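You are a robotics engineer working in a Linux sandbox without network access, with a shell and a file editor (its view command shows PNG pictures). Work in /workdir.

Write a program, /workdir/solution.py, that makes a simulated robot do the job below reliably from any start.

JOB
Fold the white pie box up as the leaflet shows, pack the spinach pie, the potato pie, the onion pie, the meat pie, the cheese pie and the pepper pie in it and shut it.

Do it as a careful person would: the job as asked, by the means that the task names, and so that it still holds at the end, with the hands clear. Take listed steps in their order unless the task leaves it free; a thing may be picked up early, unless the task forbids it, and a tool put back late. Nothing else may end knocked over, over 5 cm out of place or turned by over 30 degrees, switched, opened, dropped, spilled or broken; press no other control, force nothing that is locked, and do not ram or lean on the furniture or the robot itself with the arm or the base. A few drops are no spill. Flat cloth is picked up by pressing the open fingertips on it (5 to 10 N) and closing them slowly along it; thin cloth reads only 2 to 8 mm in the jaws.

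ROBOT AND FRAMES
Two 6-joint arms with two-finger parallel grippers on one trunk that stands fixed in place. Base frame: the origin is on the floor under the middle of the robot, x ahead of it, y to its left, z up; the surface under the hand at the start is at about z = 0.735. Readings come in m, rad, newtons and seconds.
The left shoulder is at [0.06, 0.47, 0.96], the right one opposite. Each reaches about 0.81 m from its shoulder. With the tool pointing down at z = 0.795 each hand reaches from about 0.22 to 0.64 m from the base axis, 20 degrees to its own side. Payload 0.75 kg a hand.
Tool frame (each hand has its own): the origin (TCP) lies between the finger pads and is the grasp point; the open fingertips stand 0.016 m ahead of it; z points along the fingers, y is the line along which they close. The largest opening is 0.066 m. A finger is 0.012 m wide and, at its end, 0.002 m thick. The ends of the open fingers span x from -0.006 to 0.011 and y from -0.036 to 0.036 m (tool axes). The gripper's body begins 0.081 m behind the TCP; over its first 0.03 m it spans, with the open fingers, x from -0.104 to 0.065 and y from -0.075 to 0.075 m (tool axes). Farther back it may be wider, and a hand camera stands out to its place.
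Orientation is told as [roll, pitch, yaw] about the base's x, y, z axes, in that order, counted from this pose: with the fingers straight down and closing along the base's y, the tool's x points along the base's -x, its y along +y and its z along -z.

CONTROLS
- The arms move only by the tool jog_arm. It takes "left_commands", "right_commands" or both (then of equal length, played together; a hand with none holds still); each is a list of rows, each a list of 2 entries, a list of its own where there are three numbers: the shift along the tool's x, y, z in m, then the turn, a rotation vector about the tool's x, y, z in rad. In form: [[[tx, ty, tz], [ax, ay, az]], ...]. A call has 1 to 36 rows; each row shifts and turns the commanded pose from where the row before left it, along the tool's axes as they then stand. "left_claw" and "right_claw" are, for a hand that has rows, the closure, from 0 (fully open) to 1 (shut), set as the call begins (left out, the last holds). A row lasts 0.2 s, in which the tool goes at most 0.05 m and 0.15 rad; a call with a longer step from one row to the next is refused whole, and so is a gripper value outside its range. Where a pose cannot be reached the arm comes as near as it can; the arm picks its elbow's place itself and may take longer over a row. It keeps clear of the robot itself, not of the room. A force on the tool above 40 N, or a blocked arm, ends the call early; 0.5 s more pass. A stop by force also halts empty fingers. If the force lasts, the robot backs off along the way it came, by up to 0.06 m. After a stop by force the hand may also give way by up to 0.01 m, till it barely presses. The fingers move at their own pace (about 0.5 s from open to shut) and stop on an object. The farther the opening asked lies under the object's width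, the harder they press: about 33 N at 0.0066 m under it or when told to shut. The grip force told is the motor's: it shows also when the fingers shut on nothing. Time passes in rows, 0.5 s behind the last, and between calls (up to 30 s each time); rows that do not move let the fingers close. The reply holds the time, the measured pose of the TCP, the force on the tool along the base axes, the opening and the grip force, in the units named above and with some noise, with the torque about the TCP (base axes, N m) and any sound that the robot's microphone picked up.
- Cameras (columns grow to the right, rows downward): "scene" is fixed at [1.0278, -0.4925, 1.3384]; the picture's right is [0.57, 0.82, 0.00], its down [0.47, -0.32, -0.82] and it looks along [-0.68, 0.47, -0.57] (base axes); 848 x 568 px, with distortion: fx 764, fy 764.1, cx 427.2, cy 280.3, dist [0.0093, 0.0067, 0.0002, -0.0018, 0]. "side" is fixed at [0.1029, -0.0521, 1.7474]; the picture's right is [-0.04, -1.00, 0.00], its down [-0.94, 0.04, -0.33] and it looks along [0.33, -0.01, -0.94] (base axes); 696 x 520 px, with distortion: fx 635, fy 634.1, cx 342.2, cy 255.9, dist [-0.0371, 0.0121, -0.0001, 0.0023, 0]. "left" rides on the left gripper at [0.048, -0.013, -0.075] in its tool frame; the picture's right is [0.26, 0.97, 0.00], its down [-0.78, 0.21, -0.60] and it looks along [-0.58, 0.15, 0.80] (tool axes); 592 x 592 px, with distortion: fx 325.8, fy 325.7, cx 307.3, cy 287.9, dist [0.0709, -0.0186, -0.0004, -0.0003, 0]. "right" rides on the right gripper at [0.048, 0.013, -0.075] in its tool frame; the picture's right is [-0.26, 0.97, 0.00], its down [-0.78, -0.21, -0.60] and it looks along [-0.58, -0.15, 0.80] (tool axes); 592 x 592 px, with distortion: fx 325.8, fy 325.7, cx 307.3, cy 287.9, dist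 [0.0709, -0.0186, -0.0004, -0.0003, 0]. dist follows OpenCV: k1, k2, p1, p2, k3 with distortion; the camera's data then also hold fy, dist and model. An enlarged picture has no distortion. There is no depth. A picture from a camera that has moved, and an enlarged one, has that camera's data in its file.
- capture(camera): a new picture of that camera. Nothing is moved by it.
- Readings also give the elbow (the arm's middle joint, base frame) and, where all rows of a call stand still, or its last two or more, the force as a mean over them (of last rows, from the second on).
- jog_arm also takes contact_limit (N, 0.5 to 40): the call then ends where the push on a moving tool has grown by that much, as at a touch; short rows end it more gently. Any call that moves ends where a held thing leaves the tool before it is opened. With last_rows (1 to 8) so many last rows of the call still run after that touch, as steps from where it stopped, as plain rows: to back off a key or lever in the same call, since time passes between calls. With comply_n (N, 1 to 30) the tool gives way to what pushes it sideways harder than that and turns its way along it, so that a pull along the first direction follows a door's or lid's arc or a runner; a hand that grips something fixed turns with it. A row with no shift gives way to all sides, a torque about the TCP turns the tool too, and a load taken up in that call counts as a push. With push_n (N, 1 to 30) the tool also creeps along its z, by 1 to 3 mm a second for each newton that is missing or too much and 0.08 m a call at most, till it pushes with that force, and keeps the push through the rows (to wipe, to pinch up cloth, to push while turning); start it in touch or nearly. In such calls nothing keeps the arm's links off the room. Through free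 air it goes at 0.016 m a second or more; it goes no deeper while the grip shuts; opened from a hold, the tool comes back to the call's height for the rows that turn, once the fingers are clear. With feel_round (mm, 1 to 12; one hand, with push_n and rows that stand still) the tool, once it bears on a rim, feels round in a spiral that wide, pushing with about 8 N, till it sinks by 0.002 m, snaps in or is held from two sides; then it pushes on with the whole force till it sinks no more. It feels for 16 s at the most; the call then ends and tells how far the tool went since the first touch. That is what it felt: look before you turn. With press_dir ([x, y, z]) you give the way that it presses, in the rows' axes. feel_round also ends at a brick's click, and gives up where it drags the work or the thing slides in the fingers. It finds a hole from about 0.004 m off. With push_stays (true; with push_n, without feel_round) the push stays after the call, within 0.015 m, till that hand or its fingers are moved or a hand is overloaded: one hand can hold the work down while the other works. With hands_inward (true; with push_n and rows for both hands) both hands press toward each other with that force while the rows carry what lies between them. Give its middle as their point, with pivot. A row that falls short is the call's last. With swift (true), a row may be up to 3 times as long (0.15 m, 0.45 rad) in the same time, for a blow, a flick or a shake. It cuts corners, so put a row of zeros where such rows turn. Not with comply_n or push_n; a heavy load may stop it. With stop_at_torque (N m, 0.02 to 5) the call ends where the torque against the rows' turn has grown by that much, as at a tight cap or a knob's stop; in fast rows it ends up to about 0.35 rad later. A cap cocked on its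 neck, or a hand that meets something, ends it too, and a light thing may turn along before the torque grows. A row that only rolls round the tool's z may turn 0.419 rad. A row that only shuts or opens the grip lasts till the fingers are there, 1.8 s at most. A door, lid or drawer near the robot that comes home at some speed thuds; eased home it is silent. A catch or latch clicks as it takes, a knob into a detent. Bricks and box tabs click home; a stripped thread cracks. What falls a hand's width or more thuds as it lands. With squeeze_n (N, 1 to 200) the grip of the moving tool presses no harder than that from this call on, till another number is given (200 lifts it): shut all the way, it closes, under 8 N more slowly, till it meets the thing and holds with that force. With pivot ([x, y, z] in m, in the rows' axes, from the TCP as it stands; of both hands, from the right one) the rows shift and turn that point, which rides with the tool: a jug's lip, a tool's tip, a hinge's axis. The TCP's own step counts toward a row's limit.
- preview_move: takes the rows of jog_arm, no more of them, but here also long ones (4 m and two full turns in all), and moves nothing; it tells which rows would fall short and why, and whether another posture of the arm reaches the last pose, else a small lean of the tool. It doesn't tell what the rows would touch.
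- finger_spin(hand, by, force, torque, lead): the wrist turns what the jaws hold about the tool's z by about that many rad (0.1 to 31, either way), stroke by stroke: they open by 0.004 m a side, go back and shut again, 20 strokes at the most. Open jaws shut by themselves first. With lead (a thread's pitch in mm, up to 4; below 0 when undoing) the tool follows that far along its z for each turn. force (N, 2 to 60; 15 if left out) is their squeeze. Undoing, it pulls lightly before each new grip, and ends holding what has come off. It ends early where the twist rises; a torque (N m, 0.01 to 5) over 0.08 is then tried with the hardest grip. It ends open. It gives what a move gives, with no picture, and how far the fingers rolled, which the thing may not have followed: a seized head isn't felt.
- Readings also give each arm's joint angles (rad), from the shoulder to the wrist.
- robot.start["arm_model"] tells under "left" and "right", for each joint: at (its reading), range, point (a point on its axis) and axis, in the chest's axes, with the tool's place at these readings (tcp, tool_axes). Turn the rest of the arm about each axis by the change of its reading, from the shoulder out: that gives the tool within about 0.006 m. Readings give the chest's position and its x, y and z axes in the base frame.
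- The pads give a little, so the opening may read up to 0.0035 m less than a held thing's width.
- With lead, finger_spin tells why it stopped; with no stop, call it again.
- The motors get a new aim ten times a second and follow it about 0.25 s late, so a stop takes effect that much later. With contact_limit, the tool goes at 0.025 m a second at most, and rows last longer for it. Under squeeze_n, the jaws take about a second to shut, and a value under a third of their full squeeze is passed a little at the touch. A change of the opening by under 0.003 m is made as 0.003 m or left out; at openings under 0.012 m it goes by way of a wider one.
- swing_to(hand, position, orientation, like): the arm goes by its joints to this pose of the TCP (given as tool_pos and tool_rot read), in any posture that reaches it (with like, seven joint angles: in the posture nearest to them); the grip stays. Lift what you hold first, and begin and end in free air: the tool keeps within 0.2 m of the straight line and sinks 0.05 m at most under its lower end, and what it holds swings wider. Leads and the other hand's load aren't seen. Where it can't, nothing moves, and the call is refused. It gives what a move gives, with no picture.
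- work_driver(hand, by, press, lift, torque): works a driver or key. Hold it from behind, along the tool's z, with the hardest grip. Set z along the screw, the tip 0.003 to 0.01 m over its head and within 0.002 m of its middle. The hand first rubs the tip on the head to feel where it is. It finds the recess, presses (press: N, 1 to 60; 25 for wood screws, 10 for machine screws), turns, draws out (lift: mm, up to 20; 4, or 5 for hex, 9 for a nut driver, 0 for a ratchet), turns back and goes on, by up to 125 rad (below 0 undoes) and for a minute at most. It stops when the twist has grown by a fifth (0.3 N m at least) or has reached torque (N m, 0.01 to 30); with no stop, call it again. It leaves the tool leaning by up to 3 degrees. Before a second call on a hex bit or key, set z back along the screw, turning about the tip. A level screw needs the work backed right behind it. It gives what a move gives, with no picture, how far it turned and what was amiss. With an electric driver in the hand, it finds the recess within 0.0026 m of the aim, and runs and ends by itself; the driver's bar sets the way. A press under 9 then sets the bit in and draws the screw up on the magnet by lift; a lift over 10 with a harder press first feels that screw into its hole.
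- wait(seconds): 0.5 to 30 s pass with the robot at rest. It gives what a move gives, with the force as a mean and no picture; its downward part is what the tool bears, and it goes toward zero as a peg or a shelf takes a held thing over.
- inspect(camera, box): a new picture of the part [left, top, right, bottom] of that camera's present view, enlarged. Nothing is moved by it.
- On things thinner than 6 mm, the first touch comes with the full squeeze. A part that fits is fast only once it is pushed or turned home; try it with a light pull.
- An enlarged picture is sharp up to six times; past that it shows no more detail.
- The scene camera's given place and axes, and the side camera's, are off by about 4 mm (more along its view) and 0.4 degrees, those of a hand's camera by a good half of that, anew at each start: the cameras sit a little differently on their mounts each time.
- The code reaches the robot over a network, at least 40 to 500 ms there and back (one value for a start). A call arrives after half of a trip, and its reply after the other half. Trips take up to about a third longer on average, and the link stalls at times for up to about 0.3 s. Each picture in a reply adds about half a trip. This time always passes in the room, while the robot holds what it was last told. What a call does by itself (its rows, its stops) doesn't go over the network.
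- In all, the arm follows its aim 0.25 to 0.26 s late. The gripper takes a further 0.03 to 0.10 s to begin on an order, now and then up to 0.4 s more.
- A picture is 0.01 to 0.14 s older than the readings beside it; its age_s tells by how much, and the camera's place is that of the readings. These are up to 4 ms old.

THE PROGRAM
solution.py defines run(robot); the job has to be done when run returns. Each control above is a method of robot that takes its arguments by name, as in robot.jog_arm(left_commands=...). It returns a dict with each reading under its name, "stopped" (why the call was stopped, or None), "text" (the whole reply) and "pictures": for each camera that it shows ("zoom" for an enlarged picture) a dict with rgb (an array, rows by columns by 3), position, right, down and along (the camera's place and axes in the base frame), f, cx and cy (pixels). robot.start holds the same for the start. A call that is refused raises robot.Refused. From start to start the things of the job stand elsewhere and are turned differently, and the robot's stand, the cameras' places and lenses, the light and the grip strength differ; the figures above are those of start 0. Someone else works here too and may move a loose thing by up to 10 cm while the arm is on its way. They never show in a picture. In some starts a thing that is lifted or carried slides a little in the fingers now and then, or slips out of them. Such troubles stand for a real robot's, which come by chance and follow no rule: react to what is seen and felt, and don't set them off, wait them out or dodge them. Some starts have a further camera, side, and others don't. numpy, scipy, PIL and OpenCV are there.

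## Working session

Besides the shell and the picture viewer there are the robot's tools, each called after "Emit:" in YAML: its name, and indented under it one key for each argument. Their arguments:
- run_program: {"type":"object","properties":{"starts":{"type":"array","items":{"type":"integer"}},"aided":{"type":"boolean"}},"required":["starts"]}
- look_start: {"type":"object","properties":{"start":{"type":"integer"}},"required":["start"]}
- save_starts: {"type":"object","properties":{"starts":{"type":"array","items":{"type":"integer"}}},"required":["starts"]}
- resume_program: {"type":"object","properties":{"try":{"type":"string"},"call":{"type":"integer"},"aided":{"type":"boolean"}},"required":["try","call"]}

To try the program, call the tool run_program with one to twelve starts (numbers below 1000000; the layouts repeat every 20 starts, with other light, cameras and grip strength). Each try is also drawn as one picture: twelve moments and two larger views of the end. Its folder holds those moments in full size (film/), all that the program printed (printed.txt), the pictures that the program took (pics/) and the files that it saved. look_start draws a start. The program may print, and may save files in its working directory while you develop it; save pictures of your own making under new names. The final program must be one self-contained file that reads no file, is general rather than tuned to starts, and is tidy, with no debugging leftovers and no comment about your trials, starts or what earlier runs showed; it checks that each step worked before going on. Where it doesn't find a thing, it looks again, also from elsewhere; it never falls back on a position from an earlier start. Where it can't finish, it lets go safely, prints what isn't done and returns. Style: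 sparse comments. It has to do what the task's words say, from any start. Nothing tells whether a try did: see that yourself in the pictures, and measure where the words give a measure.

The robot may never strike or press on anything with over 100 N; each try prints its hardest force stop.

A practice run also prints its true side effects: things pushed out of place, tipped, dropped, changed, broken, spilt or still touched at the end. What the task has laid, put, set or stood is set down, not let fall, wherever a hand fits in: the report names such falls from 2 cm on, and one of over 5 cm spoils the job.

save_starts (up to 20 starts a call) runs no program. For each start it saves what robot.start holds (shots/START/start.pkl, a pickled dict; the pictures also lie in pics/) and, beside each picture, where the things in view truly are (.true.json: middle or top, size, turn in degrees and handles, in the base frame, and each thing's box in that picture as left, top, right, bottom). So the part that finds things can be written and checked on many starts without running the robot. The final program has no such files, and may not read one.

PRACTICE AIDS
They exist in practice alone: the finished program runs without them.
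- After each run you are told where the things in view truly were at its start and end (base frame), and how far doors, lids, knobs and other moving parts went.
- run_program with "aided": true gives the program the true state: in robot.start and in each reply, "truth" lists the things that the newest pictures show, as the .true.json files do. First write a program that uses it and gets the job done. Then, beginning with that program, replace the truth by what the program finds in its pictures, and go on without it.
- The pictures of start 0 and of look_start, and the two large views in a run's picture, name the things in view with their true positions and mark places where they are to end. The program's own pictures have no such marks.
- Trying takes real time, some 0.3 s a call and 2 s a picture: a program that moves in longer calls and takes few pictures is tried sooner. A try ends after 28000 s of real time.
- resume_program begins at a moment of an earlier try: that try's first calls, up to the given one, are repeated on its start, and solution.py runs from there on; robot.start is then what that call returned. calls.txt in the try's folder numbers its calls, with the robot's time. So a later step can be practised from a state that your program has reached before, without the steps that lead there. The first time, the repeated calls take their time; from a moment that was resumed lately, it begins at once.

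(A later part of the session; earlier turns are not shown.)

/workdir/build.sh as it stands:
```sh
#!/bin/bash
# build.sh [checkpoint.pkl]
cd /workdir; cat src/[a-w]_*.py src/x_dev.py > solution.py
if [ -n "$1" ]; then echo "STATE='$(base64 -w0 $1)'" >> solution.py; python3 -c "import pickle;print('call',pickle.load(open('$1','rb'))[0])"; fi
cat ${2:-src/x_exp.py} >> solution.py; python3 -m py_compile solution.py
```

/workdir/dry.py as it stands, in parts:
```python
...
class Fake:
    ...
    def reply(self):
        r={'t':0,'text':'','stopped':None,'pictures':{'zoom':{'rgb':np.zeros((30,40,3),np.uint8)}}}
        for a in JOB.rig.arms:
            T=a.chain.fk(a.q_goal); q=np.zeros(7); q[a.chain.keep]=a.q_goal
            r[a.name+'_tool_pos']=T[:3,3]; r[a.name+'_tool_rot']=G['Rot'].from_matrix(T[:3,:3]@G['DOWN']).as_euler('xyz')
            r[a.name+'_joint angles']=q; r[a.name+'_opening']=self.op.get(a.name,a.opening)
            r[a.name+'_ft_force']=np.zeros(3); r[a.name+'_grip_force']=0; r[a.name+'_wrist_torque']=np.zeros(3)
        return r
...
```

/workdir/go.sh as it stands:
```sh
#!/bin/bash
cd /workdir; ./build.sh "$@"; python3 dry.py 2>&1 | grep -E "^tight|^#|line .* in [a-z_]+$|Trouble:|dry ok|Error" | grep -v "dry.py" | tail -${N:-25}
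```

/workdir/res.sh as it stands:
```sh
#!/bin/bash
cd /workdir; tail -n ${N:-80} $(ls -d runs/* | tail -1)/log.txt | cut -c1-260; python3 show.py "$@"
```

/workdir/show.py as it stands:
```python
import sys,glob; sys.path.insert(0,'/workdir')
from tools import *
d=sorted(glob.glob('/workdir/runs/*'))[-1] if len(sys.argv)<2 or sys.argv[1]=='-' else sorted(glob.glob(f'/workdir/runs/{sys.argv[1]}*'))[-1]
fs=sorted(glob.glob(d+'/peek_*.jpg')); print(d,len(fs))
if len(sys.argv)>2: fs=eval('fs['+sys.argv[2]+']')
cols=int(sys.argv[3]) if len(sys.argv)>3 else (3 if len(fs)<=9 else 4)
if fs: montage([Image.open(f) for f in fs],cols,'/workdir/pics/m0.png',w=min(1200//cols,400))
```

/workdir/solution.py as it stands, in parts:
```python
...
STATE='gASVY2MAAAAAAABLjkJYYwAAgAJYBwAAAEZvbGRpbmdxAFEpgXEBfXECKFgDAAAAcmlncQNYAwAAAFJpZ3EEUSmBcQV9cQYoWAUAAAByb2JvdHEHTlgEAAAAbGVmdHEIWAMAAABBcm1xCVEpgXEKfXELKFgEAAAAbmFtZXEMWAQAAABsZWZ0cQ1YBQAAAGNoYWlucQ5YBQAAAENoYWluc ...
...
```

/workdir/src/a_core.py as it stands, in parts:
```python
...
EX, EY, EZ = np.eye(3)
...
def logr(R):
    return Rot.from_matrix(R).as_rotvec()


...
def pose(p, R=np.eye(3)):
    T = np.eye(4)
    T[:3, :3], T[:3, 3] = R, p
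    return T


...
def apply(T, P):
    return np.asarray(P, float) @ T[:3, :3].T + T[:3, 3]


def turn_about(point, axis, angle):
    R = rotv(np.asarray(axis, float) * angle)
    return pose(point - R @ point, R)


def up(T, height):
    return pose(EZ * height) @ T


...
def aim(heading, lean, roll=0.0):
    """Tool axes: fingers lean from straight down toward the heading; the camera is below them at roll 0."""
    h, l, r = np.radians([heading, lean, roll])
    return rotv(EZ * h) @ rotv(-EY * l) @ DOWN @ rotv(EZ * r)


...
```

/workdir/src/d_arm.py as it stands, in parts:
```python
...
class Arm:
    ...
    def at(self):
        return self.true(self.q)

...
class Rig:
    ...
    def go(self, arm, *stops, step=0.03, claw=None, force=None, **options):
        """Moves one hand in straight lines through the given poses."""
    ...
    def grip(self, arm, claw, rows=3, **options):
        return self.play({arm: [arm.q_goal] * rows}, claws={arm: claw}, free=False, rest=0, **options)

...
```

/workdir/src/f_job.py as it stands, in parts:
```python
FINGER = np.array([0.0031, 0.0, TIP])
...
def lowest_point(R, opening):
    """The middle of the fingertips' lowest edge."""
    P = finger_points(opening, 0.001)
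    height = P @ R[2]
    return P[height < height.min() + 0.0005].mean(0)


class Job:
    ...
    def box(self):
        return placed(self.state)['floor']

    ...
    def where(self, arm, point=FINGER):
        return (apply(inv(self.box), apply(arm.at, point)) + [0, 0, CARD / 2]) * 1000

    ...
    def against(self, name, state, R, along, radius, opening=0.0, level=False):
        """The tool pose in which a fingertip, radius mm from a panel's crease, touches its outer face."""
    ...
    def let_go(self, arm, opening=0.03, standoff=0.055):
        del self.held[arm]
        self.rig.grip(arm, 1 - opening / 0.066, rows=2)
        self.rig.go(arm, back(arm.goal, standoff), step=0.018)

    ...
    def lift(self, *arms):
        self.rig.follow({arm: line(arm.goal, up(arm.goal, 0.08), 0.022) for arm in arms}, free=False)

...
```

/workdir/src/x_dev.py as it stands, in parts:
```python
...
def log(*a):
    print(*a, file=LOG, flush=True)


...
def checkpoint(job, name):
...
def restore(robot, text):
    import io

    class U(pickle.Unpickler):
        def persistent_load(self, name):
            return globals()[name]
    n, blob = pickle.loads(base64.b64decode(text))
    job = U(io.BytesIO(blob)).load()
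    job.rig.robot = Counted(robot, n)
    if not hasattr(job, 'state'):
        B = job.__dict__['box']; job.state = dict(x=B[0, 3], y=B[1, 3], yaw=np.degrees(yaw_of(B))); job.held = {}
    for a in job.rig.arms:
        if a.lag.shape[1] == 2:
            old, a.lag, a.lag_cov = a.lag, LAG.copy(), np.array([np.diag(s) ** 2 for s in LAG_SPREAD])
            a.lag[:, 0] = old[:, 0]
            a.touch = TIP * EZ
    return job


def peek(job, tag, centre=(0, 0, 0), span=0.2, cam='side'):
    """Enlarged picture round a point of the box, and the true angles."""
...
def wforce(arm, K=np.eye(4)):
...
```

```bash
cd /workdir && ./res.sh
```

```text
look 143 front raised x=411.0 y=59.0 yaw=0.0 front=41 inner=4 ear-=87 heel+=99 heel-=91 ear+=82 side+=81 side-=90 0
CHECKPOINT up 146
@ 149 b15 heel-=91 side-=90 inner=7 top=5 ear-=90 front=91 ear+=91 x=410.0 y=59.0 yaw=0.0 z 0 tilt 0
[-0.5  0.3  0. ]
@ 151 b30 heel-=91 side-=90 inner=13 top=12 ear-=96 front=91 ear+=92 x=410.0 y=59.0 yaw=0.0 z 0 tilt 0
[ 0.   1.9 -3.1]
@ 153 b45 heel-=91 side-=90 inner=16 top=22 ear-=106 front=91 ear+=95 x=410.0 y=59.0 yaw=0.0 z 0 tilt 0
[ 0.2  2.2 -1.9]
@ 155 b60 heel-=91 side-=90 inner=16 top=37 ear-=108 front=92 ear+=97 x=410.0 y=60.0 yaw=0.0 z 0 tilt 0
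[ 0.9  3.5 -5.3]
@ 157 b80 heel-=91 side-=90 inner=20 top=49 ear-=111 front=92 ear+=99 x=410.0 y=60.0 yaw=0.0 z 0 tilt 0
[ 1.3  4.1 -6.6]
@ 159 b100 heel-=91 side-=90 inner=27 top=58 ear-=111 front=92 ear+=100 x=410.0 y=60.0 yaw=0.0 z 0 tilt 0
[ 2.3  5.8 -9.8]
/workdir/runs/047_start13 6
```

View /workdir/pics/m0.png

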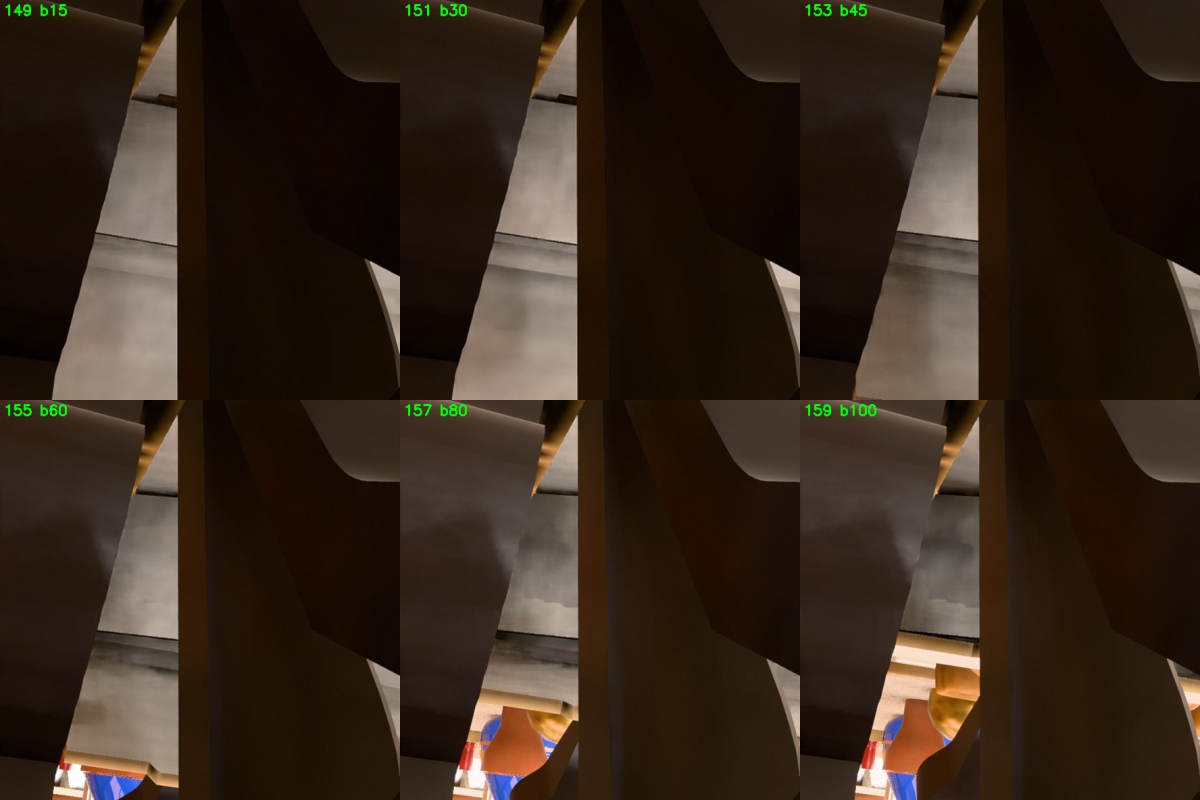

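```bash
cd /workdir && cat > src/x_exp.py <<'E'


def experiment(robot):
    job = self = restore(robot, STATE); job.__class__ = Folding; rig = job.rig
    arm, left = self.right, self.left

    def push(front, top, inner, lean, opening, radius):
        state = {**self.state, 'front': front, 'top': top, 'inner': inner}
        return self.against('inner', state, self.box[:3, :3] @ aim(90, lean, 90), -40, radius, opening)

    def see(tag):
        peek(self, f'{tag} {arm.opening}', (-30, -100, 0), 0.12); log('   ', wforce(arm))
    w = 0.04
    rig.go(arm, push(65, 0, 0, 35, w, 20), push(70, 0, 0, 35, w, 14), step=0.01, free=False)
    rig.go(arm, push(88, 8, 8, 35, w, 14), push(88, 35, 16, 32, w, 14), push(87, 65, 20, 28, w, 14), step=0.005, free=False)
    see('t65')
    rig.go(arm, push(86, 100, 35, 25, w, 14), step=0.004, free=False, rest=3)
    see('t100')
    rig.go(arm, push(86, 45, 10, 30, w, 14), push(80, 45, 5, 30, w, 28), step=0.007, free=False)
    see('back')
    rig.go(arm, push(87, 75, 25, 30, w, 28), push(87, 85, 35, 28, w, 28), step=0.006, free=False)
    see('b120')
    for inner, lean, opening in ((55, 22, 0.03), (75, 12, 0.02), (90, 0, 0.007)):
        rig.go(arm, push(88, 90, inner, lean, opening, 29), step=0.005, claw=1 - opening / 0.066 if inner < 90 else 1, free=False, rest=2)
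        see(f'i{inner}')
    checkpoint(job, 'f')
    rig.grip(job.right, 0.6); job.lift(job.right)
    see('off')
E
./go.sh runs/047_start13/ck_up.pkl
```

```text
call 146
dry ok 10 calls 69 rows
```

Emit:
resume_program:
  try: "047_start13"
  call: 146
  aided: true

```text
start 13: the program ran to its end; ended at 304 s after 18 calls; force stops 0; side effects: pie box left side is still touched; picture: runs/048_start13/film.png
truly, at the start (base frame, m): white pie box middle [0.437, 0.024, 0.736], turned -1.0 degrees; spinach pie middle [0.407, -0.229, 0.75], turned -99.0 degrees; white pie box inside top [0.437, 0.026, 0.738], turned -1.0 degrees; potato pie middle [0.487, -0.234, 0.75], turned -90.0 degrees; onion pie middle [0.567, -0.239, 0.75], turned -81.0 degrees; meat pie middle [0.406, -0.31, 0.75], turned -99.0 degrees; cheese pie middle [0.486, -0.314, 0.75], turned -90.0 degrees; pepper pie middle [0.566, -0.319, 0.75], turned -81.0 degrees; pierced wind cover middle [0.432, -0.455, 0.77], turned -90.0 degrees; baking tray middle [0.488, -0.274, 0.739], turned -93.0 degrees; bowl grommet middle [0.337, -0.45, 0.755], turned -90.0 degrees; brass shaft sleeve middle [0.332, -0.53, 0.775], turned -90.0 degrees; clay pipe bowl middle [0.412, -0.555, 0.772], turned -90.0 degrees; white pie box inner wall middle [0.433, -0.143, 0.736], turned to 0.0 degrees (shut 90.0, open 0.0); white pie box left side middle [0.323, 0.027, 0.736], turned to 0.0 degrees (shut 90.0, open 0.0); white pie box wall top middle [0.433, -0.119, 0.736], turned to 0.0 degrees (shut 90.0, open 0.0)
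truly, at the end (base frame, m): white pie box middle [0.41, 0.059, 0.737], turned -1.0 degrees; spinach pie middle [0.407, -0.229, 0.75], turned -99.0 degrees; white pie box inside top [0.41, 0.061, 0.739], turned -1.0 degrees; potato pie middle [0.487, -0.234, 0.75], turned -90.0 degrees; onion pie middle [0.567, -0.239, 0.75], turned -81.0 degrees; meat pie middle [0.406, -0.31, 0.75], turned -99.0 degrees; cheese pie middle [0.486, -0.314, 0.75], turned -90.0 degrees; pepper pie middle [0.566, -0.319, 0.75], turned -81.0 degrees; white pie box left back ear middle [0.344, 0.153, 0.758], turned to 91.1 degrees (shut 90.0, open 0.0); white pie box left side middle [0.318, 0.06, 0.759], turned to 89.9 degrees (shut 90.0, open 0.0); white pie box inner wall middle [0.409, -0.046, 0.792], turned to 31.0 degrees (shut 90.0, open 0.0); white pie box wall top middle [0.408, -0.063, 0.775], turned to 55.7 degrees (shut 90.0, open 0.0); white pie box left front ear middle [0.344, -0.035, 0.759], turned to 87.1 degrees (shut 90.0, open 0.0); white pie box front wall middle [0.409, -0.051, 0.755], turned to 51.7 degrees (shut 90.0, open 0.0); white pie box back wall middle [0.412, 0.177, 0.737], turned to 0.3 degrees (shut 90.0, open 0.0); white pie box right front ear middle [0.477, -0.038, 0.763], turned to 82.4 degrees (shut 90.0, open 0.0)
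truly, parts that move: white pie box inner wall turns from 90 (shut) to 0 (open) degrees: 0 at the start, 0 to 60.3 on the way, 31 at the end; white pie box left side turns from 90 (shut) to 0 (open) degrees: 0 at the start, 0 to 90.5 on the way, 89.9 at the end; white pie box wall top turns from 90 (shut) to 0 (open) degrees: 0 at the start, 0 to 97.6 on the way, 55.7 at the end; white pie box left back ear turns from 90 (shut) to 0 (open) degrees: 91.1 at the start, 91.1 to 91.1 on the way, 91.1 at the end; white pie box left front ear turns from 90 (shut) to 0 (open) degrees: 86.8 at the start, 86.2 to 120 on the way, 87.1 at the end; white pie box front wall turns from 90 (shut) to 0 (open) degrees: 41.4 at the start, 41.4 to 91.9 on the way, 51.7 at the end; white pie box back wall turns from 90 (shut) to 0 (open) degrees: 0 at the start, 0 to 0.3 on the way, 0.3 at the end; white pie box right front ear turns from 90 (shut) to 0 (open) degrees: 82.4 at the start, 82.4 to 100.3 on the way, 82.4 at the end
```

```bash
cd /workdir && ./res.sh
```

```text
@ 149 t65 0.0394 heel-=91 inner=13 top=43 side-=89 front=92 ear-=114 ear+=99 x=411.0 y=60.0 yaw=0.0 z 0 tilt 0
    [ 1.4  5.4 -8.7]
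@ 151 t100 0.0397 heel-=91 inner=18 top=54 side-=89 front=92 ear-=120 ear+=100 x=411.0 y=61.0 yaw=0.0 z 0 tilt 0
    [ 1.8  4.2 -8.2]
@ 153 back 0.0397 heel-=91 inner=8 top=31 side-=90 front=85 ear-=89 ear+=89 x=411.0 y=61.0 yaw=0.0 z 0 tilt 0
    [ 0.8  2.1 -2. ]
@ 155 b120 0.0403 heel-=91 inner=17 top=84 side-=90 front=91 ear-=94 ear+=98 x=411.0 y=61.0 yaw=0.0 z 0 tilt 0
    [ 0.4  1.2 -3.7]
stopped: stopped in row 4 (right hand): the held thing left the tool; the commanded pose is now the measured one
@ 157 i55 0.0299 heel-=91 inner=24 top=98 side-=90 front=89 ear-=90 ear+=91 x=411.0 y=61.0 yaw=0.3 z 0 tilt 0
    [ 0.8 -1.1  1.4]
stopped: stopped in row 3 (right hand): the held thing left the tool; the commanded pose is now the measured one
@ 159 i75 0.0183 heel-=91 inner=54 top=98 side-=90 front=89 ear-=90 ear+=90 x=411.0 y=61.0 yaw=0.0 z 0 tilt 0
    [ 0.8 -0.8  1.8]
@ 161 i90 0.0157 heel-=91 inner=60 top=97 side-=90 front=88 ear-=90 ear+=90 x=412.0 y=62.0 yaw=0.0 z 0 tilt 0
    [ 0.6  0.3 -5. ]
CHECKPOINT f 161
@ 164 off 0.0267 heel-=91 inner=31 top=56 side-=90 front=52 ear-=87 ear+=82 x=410.0 y=59.0 yaw=-0.8 z 1 tilt 0
    [-0.3 -1.8  6.7]
/workdir/runs/048_start13 8
```

```bash
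cd /workdir && cat > src/x_exp.py <<'E'


def experiment(robot):
    job = self = restore(robot, STATE); job.__class__ = Folding; rig = job.rig
    arm, left = self.right, self.left

    def see(tag):
        peek(self, f'{tag} {arm.opening}', (-30, -100, 0), 0.12); log('   ', wforce(arm), np.degrees(logr(arm.at[:3, :3] @ aim(90, 0, 90).T)), self.where(arm))
    T0 = arm.goal
    tip = apply(T0, FINGER)
    see('start')
    for a in (-4, -8, -12, -16):
        rig.go(arm, pose([0, 0, -0.004]) @ turn_about(tip, EX, np.radians(a)) @ T0, step=0.004, free=False, rest=3)
        see(f'rock {a}')
    rig.grip(job.right, 0.6); job.lift(job.right)
    see('off')
E
./go.sh runs/046_start13/ck_f.pkl
```

```text
call 156
tight lift:776 experiment:1137 {'hands': -3}
dry ok 6 calls 32 rows
```

```bash
cd /workdir && sed -i 's/    rig.grip(job.right, 0.6); job.lift(job.right)/    rig.grip(job.right, 0.6); rig.go(arm, T0, up(T0, 0.06))/' src/x_exp.py; ./go.sh runs/046_start13/ck_f.pkl
```

```text
call 156
dry ok 6 calls 33 rows
```

Emit:
resume_program:
  try: "046_start13"
  call: 156
  aided: true

```text
start 13: the program ran to its end; ended at 305 s after 12 calls; force stops 0; side effects: pie box left side is still touched; picture: runs/049_start13/film.png
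truly, at the start (base frame, m): white pie box middle [0.437, 0.024, 0.736], turned -1.0 degrees; spinach pie middle [0.407, -0.229, 0.75], turned -99.0 degrees; white pie box inside top [0.437, 0.026, 0.738], turned -1.0 degrees; potato pie middle [0.487, -0.234, 0.75], turned -90.0 degrees; onion pie middle [0.567, -0.239, 0.75], turned -81.0 degrees; meat pie middle [0.406, -0.31, 0.75], turned -99.0 degrees; cheese pie middle [0.486, -0.314, 0.75], turned -90.0 degrees; pepper pie middle [0.566, -0.319, 0.75], turned -81.0 degrees; pierced wind cover middle [0.432, -0.455, 0.77], turned -90.0 degrees; baking tray middle [0.488, -0.274, 0.739], turned -93.0 degrees; bowl grommet middle [0.337, -0.45, 0.755], turned -90.0 degrees; brass shaft sleeve middle [0.332, -0.53, 0.775], turned -90.0 degrees; clay pipe bowl middle [0.412, -0.555, 0.772], turned -90.0 degrees; white pie box inner wall middle [0.433, -0.143, 0.736], turned to 0.0 degrees (shut 90.0, open 0.0); white pie box left side middle [0.323, 0.027, 0.736], turned to 0.0 degrees (shut 90.0, open 0.0); white pie box wall top middle [0.433, -0.119, 0.736], turned to 0.0 degrees (shut 90.0, open 0.0)
truly, at the end (base frame, m): white pie box middle [0.411, 0.059, 0.739], turned 0.0 degrees; spinach pie middle [0.407, -0.229, 0.75], turned -99.0 degrees; white pie box inside top [0.411, 0.061, 0.74], turned 0.0 degrees; potato pie middle [0.487, -0.234, 0.75], turned -90.0 degrees; onion pie middle [0.567, -0.239, 0.75], turned -81.0 degrees; meat pie middle [0.406, -0.31, 0.75], turned -99.0 degrees; cheese pie middle [0.486, -0.314, 0.75], turned -90.0 degrees; pepper pie middle [0.566, -0.319, 0.75], turned -81.0 degrees; white pie box left back ear middle [0.345, 0.153, 0.758], turned to 91.1 degrees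 (shut 90.0, open 0.0); white pie box left side middle [0.32, 0.06, 0.761], turned to 89.8 degrees (shut 90.0, open 0.0); white pie box inner wall middle [0.411, -0.043, 0.791], turned to 66.9 degrees (shut 90.0, open 0.0); white pie box wall top middle [0.411, -0.063, 0.779], turned to 37.6 degrees (shut 90.0, open 0.0); white pie box left front ear middle [0.346, -0.034, 0.763], turned to 87.0 degrees (shut 90.0, open 0.0); white pie box front wall middle [0.411, -0.05, 0.759], turned to 51.9 degrees (shut 90.0, open 0.0); white pie box back wall middle [0.412, 0.178, 0.737], turned to 1.4 degrees (shut 90.0, open 0.0); white pie box right front ear middle [0.479, -0.037, 0.767], turned to 82.4 degrees (shut 90.0, open 0.0)
truly, parts that move: white pie box inner wall turns from 90 (shut) to 0 (open) degrees: 0 at the start, 0 to 114.7 on the way, 66.9 at the end; white pie box left side turns from 90 (shut) to 0 (open) degrees: 0 at the start, 0 to 90.5 on the way, 89.8 at the end; white pie box wall top turns from 90 (shut) to 0 (open) degrees: 0 at the start, 0 to 66.5 on the way, 37.6 at the end; white pie box left back ear turns from 90 (shut) to 0 (open) degrees: 91.1 at the start, 91.1 to 91.1 on the way, 91.1 at the end; white pie box left front ear turns from 90 (shut) to 0 (open) degrees: 86.8 at the start, 86.2 to 108 on the way, 87 at the end; white pie box front wall turns from 90 (shut) to 0 (open) degrees: 41.4 at the start, 41.4 to 91.4 on the way, 51.9 at the end; white pie box back wall turns from 90 (shut) to 0 (open) degrees: 0 at the start, 0 to 1.4 on the way, 1.4 at the end; white pie box right front ear turns from 90 (shut) to 0 (open) degrees: 82.4 at the start, 82.4 to 99.6 on the way, 82.4 at the end
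```

```bash
cd /workdir && ./res.sh
```

```text
@ 157 start 0.0081 ear-=90 top=65 inner=115 front=90 heel-=91 side-=90 ear+=90 x=412.0 y=61.0 yaw=0.0 z 0 tilt 0
    [ 0.1  0.5 -1.2] [ 0.3 -0.4 -0.2] [-37.3 -92.1  24.7]
@ 159 rock -4 0.0084 ear-=90 top=65 inner=114 front=91 heel-=91 side-=90 ear+=90 x=412.0 y=62.0 yaw=0.0 z 0 tilt 0
    [0.1 0.3 2.9] [-3.2 -0.2 -0. ] [-37.1 -92.2  24.4]
@ 161 rock -8 0.0093 ear-=90 top=66 inner=114 front=91 heel-=91 side-=90 ear+=90 x=412.0 y=62.0 yaw=0.0 z 0 tilt 0
    [ 1.   1.6 -2. ] [-7.7 -0.2 -0.1] [-36.8 -92.3  24.2]
@ 163 rock -12 0.0104 ear-=90 top=66 inner=114 front=91 heel-=91 side-=90 ear+=90 x=412.0 y=63.0 yaw=0.3 z 0 tilt 0
    [0.3 1.2 2.1] [-11.5  -0.4  -0.2] [-35.7 -92.2  23.9]
@ 165 rock -16 0.0116 ear-=90 top=66 inner=113 front=91 heel-=91 side-=90 ear+=90 x=413.0 y=63.0 yaw=0.8 z 0 tilt 0
    [0.2 1.8 5.4] [-15.2  -0.1  -0.1] [-34.8 -92.2  23.8]
@ 168 off 0.0273 ear-=87 top=38 inner=67 front=52 heel-=91 side-=90 ear+=82 x=411.0 y=59.0 yaw=0.0 z 3 tilt 1
    [-0.1 -0.2  0.3] [ 1.2 -0.2 -0.1] [-40.1 -88.1  82.4]
/workdir/runs/049_start13 6
```

```bash
cd /workdir && cat > src/x_exp.py <<'E'


def experiment(robot):
    job = self = restore(robot, STATE); job.__class__ = Folding; rig = job.rig
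    arm, left = self.right, self.left

    def see(tag):
        peek(self, f'{tag} {arm.opening}', (-30, -100, 0), 0.12); log('   ', wforce(arm), rig.reply['right_grip_force'], self.where(arm))
    T0 = arm.goal
    rig.grip(arm, 1 - 0.0125 / 0.066)
    see('loose')
    for f, dz in ((8, 2), (14, 4), (20, 6), (24, 9)):
        rig.go(arm, up(T0, -dz / 1000), step=0.002, force=-f * EZ, rest=3)
        see(f'push {f}')
    rig.go(arm, T0, claw=0.6, free=False); rig.go(arm, up(T0, 0.06))
    see('off')
E
./go.sh runs/046_start13/ck_f.pkl
```

```text
call 156
dry ok 7 calls 29 rows
```

Emit:
resume_program:
  try: "046_start13"
  call: 156
  aided: true

```text
start 13: the program ran to its end; ended at 304 s after 13 calls; force stops 0; side effects: pie box left side is still touched; picture: runs/050_start13/film.png
truly, at the start (base frame, m): white pie box middle [0.437, 0.024, 0.736], turned -1.0 degrees; spinach pie middle [0.407, -0.229, 0.75], turned -99.0 degrees; white pie box inside top [0.437, 0.026, 0.738], turned -1.0 degrees; potato pie middle [0.487, -0.234, 0.75], turned -90.0 degrees; onion pie middle [0.567, -0.239, 0.75], turned -81.0 degrees; meat pie middle [0.406, -0.31, 0.75], turned -99.0 degrees; cheese pie middle [0.486, -0.314, 0.75], turned -90.0 degrees; pepper pie middle [0.566, -0.319, 0.75], turned -81.0 degrees; pierced wind cover middle [0.432, -0.455, 0.77], turned -90.0 degrees; baking tray middle [0.488, -0.274, 0.739], turned -93.0 degrees; bowl grommet middle [0.337, -0.45, 0.755], turned -90.0 degrees; brass shaft sleeve middle [0.332, -0.53, 0.775], turned -90.0 degrees; clay pipe bowl middle [0.412, -0.555, 0.772], turned -90.0 degrees; white pie box inner wall middle [0.433, -0.143, 0.736], turned to 0.0 degrees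 (shut 90.0, open 0.0); white pie box left side middle [0.323, 0.027, 0.736], turned to 0.0 degrees (shut 90.0, open 0.0); white pie box wall top middle [0.433, -0.119, 0.736], turned to 0.0 degrees (shut 90.0, open 0.0)
truly, at the end (base frame, m): white pie box middle [0.41, 0.059, 0.738], turned -1.0 degrees; spinach pie middle [0.407, -0.229, 0.75], turned -99.0 degrees; white pie box inside top [0.41, 0.061, 0.739], turned -1.0 degrees; potato pie middle [0.487, -0.234, 0.75], turned -90.0 degrees; onion pie middle [0.567, -0.239, 0.75], turned -81.0 degrees; meat pie middle [0.406, -0.31, 0.75], turned -99.0 degrees; cheese pie middle [0.486, -0.314, 0.75], turned -90.0 degrees; pepper pie middle [0.566, -0.319, 0.75], turned -81.0 degrees; white pie box left back ear middle [0.344, 0.153, 0.758], turned to 91.1 degrees (shut 90.0, open 0.0); white pie box inner wall middle [0.409, -0.045, 0.788], turned to 69.4 degrees (shut 90.0, open 0.0); white pie box left side middle [0.319, 0.061, 0.759], turned to 89.8 degrees (shut 90.0, open 0.0); white pie box wall top middle [0.408, -0.064, 0.776], turned to 34.3 degrees (shut 90.0, open 0.0); white pie box left front ear middle [0.344, -0.034, 0.76], turned to 87.0 degrees (shut 90.0, open 0.0); white pie box front wall middle [0.409, -0.051, 0.756], turned to 51.8 degrees (shut 90.0, open 0.0); white pie box back wall middle [0.412, 0.177, 0.736], turned to 0.6 degrees (shut 90.0, open 0.0); white pie box right front ear middle [0.477, -0.039, 0.764], turned to 82.4 degrees (shut 90.0, open 0.0)
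truly, parts that move: white pie box inner wall turns from 90 (shut) to 0 (open) degrees: 0 at the start, 0 to 117.9 on the way, 69.4 at the end; white pie box left side turns from 90 (shut) to 0 (open) degrees: 0 at the start, 0 to 90.3 on the way, 89.8 at the end; white pie box wall top turns from 90 (shut) to 0 (open) degrees: 0 at the start, 0 to 65.1 on the way, 34.3 at the end; white pie box left front ear turns from 90 (shut) to 0 (open) degrees: 89.8 at the start, 87 to 89.9 on the way, 87 at the end; white pie box front wall turns from 90 (shut) to 0 (open) degrees: 90.3 at the start, 51.8 to 90.5 on the way, 51.8 at the end; white pie box left back ear turns from 90 (shut) to 0 (open) degrees: 91.1 at the start, 91.1 to 91.1 on the way, 91.1 at the end; white pie box back wall turns from 90 (shut) to 0 (open) degrees: -0 at the start, -0.2 to 0.6 on the way, 0.6 at the end; white pie box right side turns from 90 (shut) to 0 (open) degrees: 87.9 at the start, 87.5 to 87.9 on the way, 87.6 at the end
```

```bash
cd /workdir && ./res.sh
```

```text
@ 158 loose 0.013 ear-=90 top=60 inner=109 front=89 heel-=91 side-=90 side+=88 x=411.0 y=61.0 yaw=0.0 z 1 tilt 0
    [ 0.3  0.5 -1.9] 3.2 [-38.6 -90.8  24.7]
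stopped: stopped in row 4 (right hand): the held thing left the tool; the commanded pose is now the measured one
@ 160 push 8 0.011 ear-=90 top=61 inner=115 front=90 heel-=91 side-=90 side+=88 x=411.0 y=60.0 yaw=-0.8 z 1 tilt 0
    [-0.4 -1.2  7.1] 2.2 [-42.1 -92.2  14.5]
@ 162 push 14 0.011 ear-=90 top=62 inner=118 front=90 heel-=91 side-=90 side+=88 x=409.0 y=58.0 yaw=-1.9 z 1 tilt 0
    [-0.3 -1.7  1.8] 1.8 [-48.8 -95.4   3.3]
@ 164 push 20 0.0128 ear-=90 top=62 inner=118 front=90 heel-=91 side-=90 side+=88 x=409.0 y=58.0 yaw=-1.9 z 1 tilt 0
    [-0.  -1.1 -5.6] 0.1 [-48.6 -96.    3.3]
@ 166 push 24 0.0133 ear-=90 top=62 inner=118 front=90 heel-=91 side-=90 side+=88 x=409.0 y=58.0 yaw=-1.9 z 1 tilt 0
    [  0.4  -0.2 -11.7] 0.0 [-48.5 -96.1   3.3]
@ 169 off 0.0261 ear-=87 top=34 inner=69 front=52 heel-=91 side-=90 heel+=99 x=410.0 y=59.0 yaw=-0.8 z 2 tilt 1
    [ 0.  -0.   0.1] 0.1 [-42.4 -90.3  78.1]
/workdir/runs/050_start13 6
```

```bash
cd /workdir && cat > src/x_exp.py <<'E'


def experiment(robot):
    job = self = restore(robot, STATE); job.__class__ = Folding; rig = job.rig
    arm, left = self.right, self.left

    def see(tag):
        peek(self, f'{tag} {arm.opening}', (0, -100, 0), 0.12); log('   ', wforce(left), rig.reply['right_grip_force'], self.where(arm), self.where(left, P))
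    R = aim(-90, 52); P = lowest_point(R, 0)
    T0 = arm.goal
    rig.grip(arm, 1 - 0.0105 / 0.066)
    rig.go(arm, up(T0, -0.01), step=0.003, free=False)
    see('loose')
    job.let_go(left, 0.025, 0.04)
    job.look(left, 'caged')
    T = self.tip(58, -91, 47.5, R, P)
    rig.go(left, self.tip(40, -10, 85, R, P), self.tip(58, -85, 62, R, P), up(T, 0.008), claw=1)
    see('over')
    checkpoint(job, 'over')
    for f in (3, 8, 14, 20):
        rig.go(left, up(T, -0.002), step=0.003, force=-f * EZ, rest=3)
        see(f'push {f}')
    rig.go(left, up(T, 0.015), self.tip(40, -10, 85, R, P))
    rig.go(arm, T0, claw=0.6, free=False); rig.go(arm, up(T0, 0.06))
    see('off')
E
./go.sh runs/046_start13/ck_f.pkl
```

```text
call 156
tight experiment:1139 {'hands': -15}
tight experiment:1143 {'hands': -15}
tight experiment:1143 {'hands': -15}
tight experiment:1143 {'hands': -15}
tight experiment:1143 {'hands': -15}
tight experiment:1145 {'hands': -14}
dry ok 12 calls 57 rows
```

```bash
cd /workdir && for r in "-90, 45, 90" "-90, 45, -90" "-90, 62, 0"; do sed -i "s/R = aim([^)]*); P/R = aim($r); P/" src/x_exp.py; echo $r; ./go.sh runs/046_start13/ck_f.pkl | tail -4; done
```

```text
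-90, 45, 90
  File "solution.py", line 543, in go
  File "solution.py", line 535, in follow
  File "solution.py", line 445, in joints
sol.Trouble: the left hand cannot reach [0.43, 0.069, 0.829] [0.62, 0.62, 1.66, 1.08, 0.66, -3.01]
-90, 45, -90
tight experiment:1143 {'hands': -10}
tight experiment:1143 {'hands': -10}
tight experiment:1145 {'hands': -8}
dry ok 12 calls 65 rows
-90, 62, 0
tight experiment:1143 {'lbox': 8, 'hands': -9}
tight experiment:1143 {'lbox': 8, 'hands': -9}
tight experiment:1145 {'hands': -4}
dry ok 12 calls 57 rows
```

```bash
cd /workdir && sed -i "s/R = aim([^)]*); P/R = aim(-90, 50, 0); P/; s/rig.go(arm, up(T0, -0.01), step=0.003, free=False)/rig.go(arm, up(turn_about(apply(T0, FINGER), EY, np.radians(-28)) @ T0, -0.008), step=0.008, free=False)/; s/tip(58,/tip(62,/g" src/x_exp.py;  ./go.sh runs/046_start13/ck_f.pkl | tail -6
```

```text
call 156
dry ok 12 calls 65 rows
```

Emit:
resume_program:
  try: "046_start13"
  call: 156
  aided: true

```text
start 13: the program ran to its end; ended at 319 s after 20 calls; force stops 0; side effects: pie box front is still touched; pie box inner is still touched; picture: runs/051_start13/film.png
truly, at the start (base frame, m): white pie box middle [0.437, 0.024, 0.736], turned -1.0 degrees; spinach pie middle [0.407, -0.229, 0.75], turned -99.0 degrees; white pie box inside top [0.437, 0.026, 0.738], turned -1.0 degrees; potato pie middle [0.487, -0.234, 0.75], turned -90.0 degrees; onion pie middle [0.567, -0.239, 0.75], turned -81.0 degrees; meat pie middle [0.406, -0.31, 0.75], turned -99.0 degrees; cheese pie middle [0.486, -0.314, 0.75], turned -90.0 degrees; pepper pie middle [0.566, -0.319, 0.75], turned -81.0 degrees; pierced wind cover middle [0.432, -0.455, 0.77], turned -90.0 degrees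; baking tray middle [0.488, -0.274, 0.739], turned -93.0 degrees; bowl grommet middle [0.337, -0.45, 0.755], turned -90.0 degrees; brass shaft sleeve middle [0.332, -0.53, 0.775], turned -90.0 degrees; clay pipe bowl middle [0.412, -0.555, 0.772], turned -90.0 degrees; white pie box inner wall middle [0.433, -0.143, 0.736], turned to 0.0 degrees (shut 90.0, open 0.0); white pie box left side middle [0.323, 0.027, 0.736], turned to 0.0 degrees (shut 90.0, open 0.0); white pie box wall top middle [0.433, -0.119, 0.736], turned to 0.0 degrees (shut 90.0, open 0.0)
truly, at the end (base frame, m): white pie box middle [0.408, 0.049, 0.779], turned 0.0 degrees; spinach pie middle [0.407, -0.229, 0.75], turned -99.0 degrees; white pie box inside top [0.408, 0.051, 0.781], turned 0.0 degrees; potato pie middle [0.487, -0.234, 0.75], turned -90.0 degrees; onion pie middle [0.567, -0.239, 0.75], turned -81.0 degrees; meat pie middle [0.406, -0.31, 0.75], turned -99.0 degrees; cheese pie middle [0.486, -0.314, 0.75], turned -90.0 degrees; pepper pie middle [0.566, -0.319, 0.75], turned -81.0 degrees; white pie box left front ear middle [0.344, -0.04, 0.816], turned to 89.2 degrees (shut 90.0, open 0.0); white pie box inner wall middle [0.409, -0.026, 0.823], turned to 99.0 degrees (shut 90.0, open 0.0); white pie box wall top middle [0.409, -0.039, 0.839], turned to 46.4 degrees (shut 90.0, open 0.0); white pie box front wall middle [0.409, -0.044, 0.816], turned to 86.8 degrees (shut 90.0, open 0.0); white pie box right side middle [0.501, 0.053, 0.801], turned to 87.2 degrees (shut 90.0, open 0.0); white pie box right back ear middle [0.476, 0.142, 0.788], turned to 98.5 degrees (shut 90.0, open 0.0); white pie box left side middle [0.316, 0.052, 0.801], turned to 87.2 degrees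 (shut 90.0, open 0.0); white pie box back wall middle [0.407, 0.166, 0.762], turned to 1.3 degrees (shut 90.0, open 0.0)
truly, parts that move: white pie box inner wall turns from 90 (shut) to 0 (open) degrees: 0 at the start, 0 to 120.9 on the way, 99 at the end; white pie box left side turns from 90 (shut) to 0 (open) degrees: 0 at the start, 0 to 90.3 on the way, 87.2 at the end; white pie box wall top turns from 90 (shut) to 0 (open) degrees: 0 at the start, 0 to 65.1 on the way, 46.4 at the end; white pie box left front ear turns from 90 (shut) to 0 (open) degrees: 89.8 at the start, 89.2 to 90 on the way, 89.2 at the end; white pie box front wall turns from 90 (shut) to 0 (open) degrees: 90.3 at the start, 86.8 to 90.6 on the way, 86.8 at the end; white pie box left back ear turns from 90 (shut) to 0 (open) degrees: 91.1 at the start, 90.8 to 91.1 on the way, 90.8 at the end; white pie box back wall turns from 90 (shut) to 0 (open) degrees: -0 at the start, -0 to 1.3 on the way, 1.3 at the end; white pie box right side turns from 90 (shut) to 0 (open) degrees: 87.9 at the start, 87.2 to 87.9 on the way, 87.2 at the end
```

```bash
cd /workdir && ./res.sh
```

```text
@ 159 loose 0.0142 ear-=90 top=56 inner=112 front=89 heel-=91 side-=90 heel+=99 x=412.0 y=62.0 yaw=0.0 z 1 tilt 0
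    [ 0.  -1.7  2.7] 2.2 [-36.9 -89.6  21.9] [-91.4  57.6  18.1]
look 162 caged x=410.0 y=64.0 yaw=0.0 front=91 top=57 inner=120 ear-=90 heel+=99 heel-=91 ear+=82 side+=88 side-=88 0
@ 164 over 0.0096 ear-=90 top=56 inner=120 front=91 heel-=91 side-=88 side+=88 heel+=99 x=409.0 y=65.0 yaw=0.8 z 1 tilt 0
    [-0.3 -0.7 -0.3] 6.9 [-37.7 -93.8  21.7] [ 66.9 -90.1  60.2]
CHECKPOINT over 164
@ 166 push 3 0.0096 ear-=90 top=56 inner=121 front=91 heel-=91 side-=88 side+=88 heel+=98 x=411.0 y=64.0 yaw=-0.8 z 1 tilt 0
    [-0.5 -0.3  0.5] 6.9 [-37.9 -94.1  22.1] [ 61.4 -84.2  34.3]
@ 168 push 8 0.0096 ear-=90 top=56 inner=121 front=91 heel-=91 side-=88 side+=88 heel+=98 x=411.0 y=65.0 yaw=0.0 z 1 tilt 0
    [ 0.4 -1.5 -0.4] 9.6 [-37.6 -93.2  22.1] [ 59.3 -77.   20.7]
@ 170 push 14 0.0099 ear-=90 top=55 inner=117 front=90 side-=88 side+=88 heel+=98 x=411.0 y=64.0 yaw=-0.3 z 0 tilt 0
    [ 0.6 -1.8 -1.1] 6.3 [-37.7 -93.4  22.2] [ 55.3 -67.    3.9]
@ 172 push 20 0.0139 ear-=90 top=55 inner=114 front=90 heel-=91 side-=88 side+=88 heel+=98 x=410.0 y=65.0 yaw=-0.3 z 0 tilt 0
    [ 1.2 -1.6 -4.4] 1.6 [-38.4 -92.5  22.7] [ 54.7 -65.8   3.6]
@ 176 off 0.0267 ear-=89 top=46 inner=99 front=87 side-=87 side+=87 heel+=98 x=408.0 y=49.0 yaw=0.0 z 43 tilt 9
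    [ 0.6 -1.9 -1.9] 1.7 [-41.2 -98.1  77.6] [39.4 -7.8 86.7]
/workdir/runs/051_start13 7
```

```bash
cd /workdir
cat > src/x_exp.py <<'E'


def experiment(robot):
    job = self = restore(robot, STATE); job.__class__ = Folding; rig = job.rig
    arm, left = self.right, self.left

    def see(tag):
        peek(self, f'{tag} {arm.opening}', (0, -100, 0), 0.12); log('   ', wforce(arm), rig.reply['right_grip_force'], self.where(arm))
    T0 = arm.goal
    see('start')
    rig.grip(arm, 1 - 0.022 / 0.066)
    see('22')
    rig.go(arm, up(T0, 0.004), step=0.002, free=False)
    see('raised')
    rig.grip(arm, 1)
    see('shut')
    rig.go(arm, up(T0, 0.008), step=0.002, free=False, rest=3)
    see('raised')
    rig.grip(arm, 1 - 0.0105 / 0.066)
    see('loose')
    rig.go(arm, up(T0, -0.003), step=0.002, free=False, rest=3)
    see('down')
    checkpoint(job, 'f')
    rig.go(arm, T0, claw=0.2, free=False); rig.go(arm, up(T0, 0.06))
    see('off')
E
./go.sh runs/048_start13/ck_f.pkl
```

```text
call 161
    f=Fake(); G['experiment'](f); print('dry ok',f.n,'calls',f.rows,'rows')
  File "solution.py", line 1132, in experiment
  File "solution.py", line 1130, in see
TypeError: 'NoneType' object is not subscriptable
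```

Emit:
resume_program:
  try: "048_start13"
  call: 161
  aided: true

```text
start 13: the program ran to its end; ended at 302 s after 1 calls; force stops 0; side effects: pie box front is still touched; pie box inner is still touched; pie box left side is still touched; picture: runs/052_start13/film.png
truly, at the start (base frame, m): white pie box middle [0.437, 0.024, 0.736], turned -1.0 degrees; spinach pie middle [0.407, -0.229, 0.75], turned -99.0 degrees; white pie box inside top [0.437, 0.026, 0.738], turned -1.0 degrees; potato pie middle [0.487, -0.234, 0.75], turned -90.0 degrees; onion pie middle [0.567, -0.239, 0.75], turned -81.0 degrees; meat pie middle [0.406, -0.31, 0.75], turned -99.0 degrees; cheese pie middle [0.486, -0.314, 0.75], turned -90.0 degrees; pepper pie middle [0.566, -0.319, 0.75], turned -81.0 degrees; pierced wind cover middle [0.432, -0.455, 0.77], turned -90.0 degrees; baking tray middle [0.488, -0.274, 0.739], turned -93.0 degrees; bowl grommet middle [0.337, -0.45, 0.755], turned -90.0 degrees; brass shaft sleeve middle [0.332, -0.53, 0.775], turned -90.0 degrees; clay pipe bowl middle [0.412, -0.555, 0.772], turned -90.0 degrees; white pie box inner wall middle [0.433, -0.143, 0.736], turned to 0.0 degrees (shut 90.0, open 0.0); white pie box left side middle [0.323, 0.027, 0.736], turned to 0.0 degrees (shut 90.0, open 0.0); white pie box wall top middle [0.433, -0.119, 0.736], turned to 0.0 degrees (shut 90.0, open 0.0)
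truly, at the end (base frame, m): white pie box middle [0.412, 0.062, 0.736], turned 0.0 degrees; spinach pie middle [0.407, -0.229, 0.75], turned -99.0 degrees; white pie box inside top [0.412, 0.063, 0.738], turned 0.0 degrees; potato pie middle [0.487, -0.234, 0.75], turned -90.0 degrees; onion pie middle [0.567, -0.239, 0.75], turned -81.0 degrees; meat pie middle [0.406, -0.31, 0.75], turned -99.0 degrees; cheese pie middle [0.486, -0.314, 0.75], turned -90.0 degrees; pepper pie middle [0.566, -0.319, 0.75], turned -81.0 degrees; white pie box left front ear middle [0.347, -0.032, 0.758], turned to 89.5 degrees (shut 90.0, open 0.0); white pie box wall top middle [0.412, -0.033, 0.779], turned to 97.3 degrees (shut 90.0, open 0.0); white pie box inner wall middle [0.412, -0.021, 0.759], turned to 60.4 degrees (shut 90.0, open 0.0); white pie box front wall middle [0.412, -0.036, 0.758], turned to 88.5 degrees (shut 90.0, open 0.0); white pie box left back ear middle [0.345, 0.154, 0.758], turned to 91.1 degrees (shut 90.0, open 0.0); white pie box left side middle [0.32, 0.061, 0.758], turned to 90.2 degrees (shut 90.0, open 0.0); white pie box right front ear middle [0.476, -0.032, 0.758], turned to 89.5 degrees (shut 90.0, open 0.0); white pie box back wall middle [0.412, 0.18, 0.736], turned to 0.0 degrees (shut 90.0, open 0.0)
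truly, parts that move: white pie box inner wall turns from 90 (shut) to 0 (open) degrees: 0 at the start, 0 to 60.4 on the way, 60.4 at the end; white pie box left side turns from 90 (shut) to 0 (open) degrees: 0 at the start, 0 to 90.5 on the way, 90.2 at the end; white pie box wall top turns from 90 (shut) to 0 (open) degrees: 0 at the start, 0 to 97.6 on the way, 97.3 at the end; white pie box left back ear turns from 90 (shut) to 0 (open) degrees: 91.1 at the start, 91.1 to 91.1 on the way, 91.1 at the end; white pie box left front ear turns from 90 (shut) to 0 (open) degrees: 86.8 at the start, 86.2 to 120 on the way, 89.5 at the end; white pie box front wall turns from 90 (shut) to 0 (open) degrees: 41.4 at the start, 41.4 to 91.9 on the way, 88.5 at the end; white pie box back wall turns from 90 (shut) to 0 (open) degrees: 0 at the start, 0 to 0 on the way, 0 at the end; white pie box right front ear turns from 90 (shut) to 0 (open) degrees: 82.4 at the start, 82.4 to 100.3 on the way, 89.5 at the end
EXC
```

```bash
cd /workdir && ./res.sh
```

```text
@ 162 start 0.0157 ear-=90 top=97 inner=60 front=88 heel-=91 side-=90 ear+=90 x=412.0 y=62.0 yaw=0.0 z 0 tilt 0
Traceback (most recent call last):
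  File "solution.py", line 1022, in run
    experiment(robot)
    ~~~~~~~~~~^^^^^^^
  File "solution.py", line 1132, in experiment
    see('start')
    ~~~^^^^^^^^^
  File "solution.py", line 1130, in see
    peek(self, f'{tag} {arm.opening}', (0, -100, 0), 0.12); log('   ', wforce(arm), rig.reply['right_grip_force'], self.where(arm))
                                                                                    ~~~~~~~~~^^^^^^^^^^^^^^^^^^^^
TypeError: 'NoneType' object is not subscriptable

/workdir/runs/052_start13 1
```

```bash
cd /workdir && sed -i "s/    job.rig.robot = Counted(robot, n)/    job.rig.robot = Counted(robot, n); job.rig.reply = robot.start or {'right_grip_force': 0, 'left_grip_force': 0}/" src/x_dev.py; ./go.sh runs/048_start13/ck_f.pkl
```

```text
call 161
dry ok 8 calls 33 rows
```

Emit:
resume_program:
  try: "048_start13"
  call: 161
  aided: true

```text
start 13: the program ran to its end; ended at 315 s after 16 calls; force stops 0; side effects: pie box left side is still touched; picture: runs/053_start13/film.png
truly, at the start (base frame, m): white pie box middle [0.437, 0.024, 0.736], turned -1.0 degrees; spinach pie middle [0.407, -0.229, 0.75], turned -99.0 degrees; white pie box inside top [0.437, 0.026, 0.738], turned -1.0 degrees; potato pie middle [0.487, -0.234, 0.75], turned -90.0 degrees; onion pie middle [0.567, -0.239, 0.75], turned -81.0 degrees; meat pie middle [0.406, -0.31, 0.75], turned -99.0 degrees; cheese pie middle [0.486, -0.314, 0.75], turned -90.0 degrees; pepper pie middle [0.566, -0.319, 0.75], turned -81.0 degrees; pierced wind cover middle [0.432, -0.455, 0.77], turned -90.0 degrees; baking tray middle [0.488, -0.274, 0.739], turned -93.0 degrees; bowl grommet middle [0.337, -0.45, 0.755], turned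 -90.0 degrees; brass shaft sleeve middle [0.332, -0.53, 0.775], turned -90.0 degrees; clay pipe bowl middle [0.412, -0.555, 0.772], turned -90.0 degrees; white pie box inner wall middle [0.433, -0.143, 0.736], turned to 0.0 degrees (shut 90.0, open 0.0); white pie box left side middle [0.323, 0.027, 0.736], turned to 0.0 degrees (shut 90.0, open 0.0); white pie box wall top middle [0.433, -0.119, 0.736], turned to 0.0 degrees (shut 90.0, open 0.0)
truly, at the end (base frame, m): white pie box middle [0.411, 0.06, 0.737], turned -1.0 degrees; spinach pie middle [0.407, -0.229, 0.75], turned -99.0 degrees; white pie box inside top [0.411, 0.062, 0.738], turned -1.0 degrees; potato pie middle [0.487, -0.234, 0.75], turned -90.0 degrees; onion pie middle [0.567, -0.239, 0.75], turned -81.0 degrees; meat pie middle [0.406, -0.31, 0.75], turned -99.0 degrees; cheese pie middle [0.486, -0.314, 0.75], turned -90.0 degrees; pepper pie middle [0.566, -0.319, 0.75], turned -81.0 degrees; white pie box left back ear middle [0.345, 0.154, 0.758], turned to 91.1 degrees (shut 90.0, open 0.0); white pie box inner wall middle [0.409, -0.044, 0.789], turned to 37.4 degrees (shut 90.0, open 0.0); white pie box left side middle [0.319, 0.061, 0.758], turned to 90.0 degrees (shut 90.0, open 0.0); white pie box left front ear middle [0.345, -0.034, 0.758], turned to 87.1 degrees (shut 90.0, open 0.0); white pie box wall top middle [0.409, -0.062, 0.774], turned to 56.0 degrees (shut 90.0, open 0.0); white pie box front wall middle [0.409, -0.05, 0.754], turned to 51.7 degrees (shut 90.0, open 0.0); white pie box back wall middle [0.412, 0.178, 0.737], turned to -0.0 degrees (shut 90.0, open 0.0); white pie box right front ear middle [0.478, -0.038, 0.762], turned to 82.4 degrees (shut 90.0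, open 0.0)
truly, parts that move: white pie box inner wall turns from 90 (shut) to 0 (open) degrees: 0 at the start, 0 to 67.5 on the way, 37.4 at the end; white pie box left side turns from 90 (shut) to 0 (open) degrees: 0 at the start, 0 to 90.2 on the way, 90 at the end; white pie box wall top turns from 90 (shut) to 0 (open) degrees: 0 at the start, 0 to 97.4 on the way, 56 at the end; white pie box left front ear turns from 90 (shut) to 0 (open) degrees: 89.5 at the start, 87.1 to 89.5 on the way, 87.1 at the end; white pie box front wall turns from 90 (shut) to 0 (open) degrees: 88.5 at the start, 51.7 to 88.6 on the way, 51.7 at the end; white pie box left back ear turns from 90 (shut) to 0 (open) degrees: 91.1 at the start, 91.1 to 91.1 on the way, 91.1 at the end; white pie box back wall turns from 90 (shut) to 0 (open) degrees: 0 at the start, 0 to 0.5 on the way, -0 at the end; white pie box right side turns from 90 (shut) to 0 (open) degrees: 90.1 at the start, 88.8 to 90.1 on the way, 88.8 at the end
```

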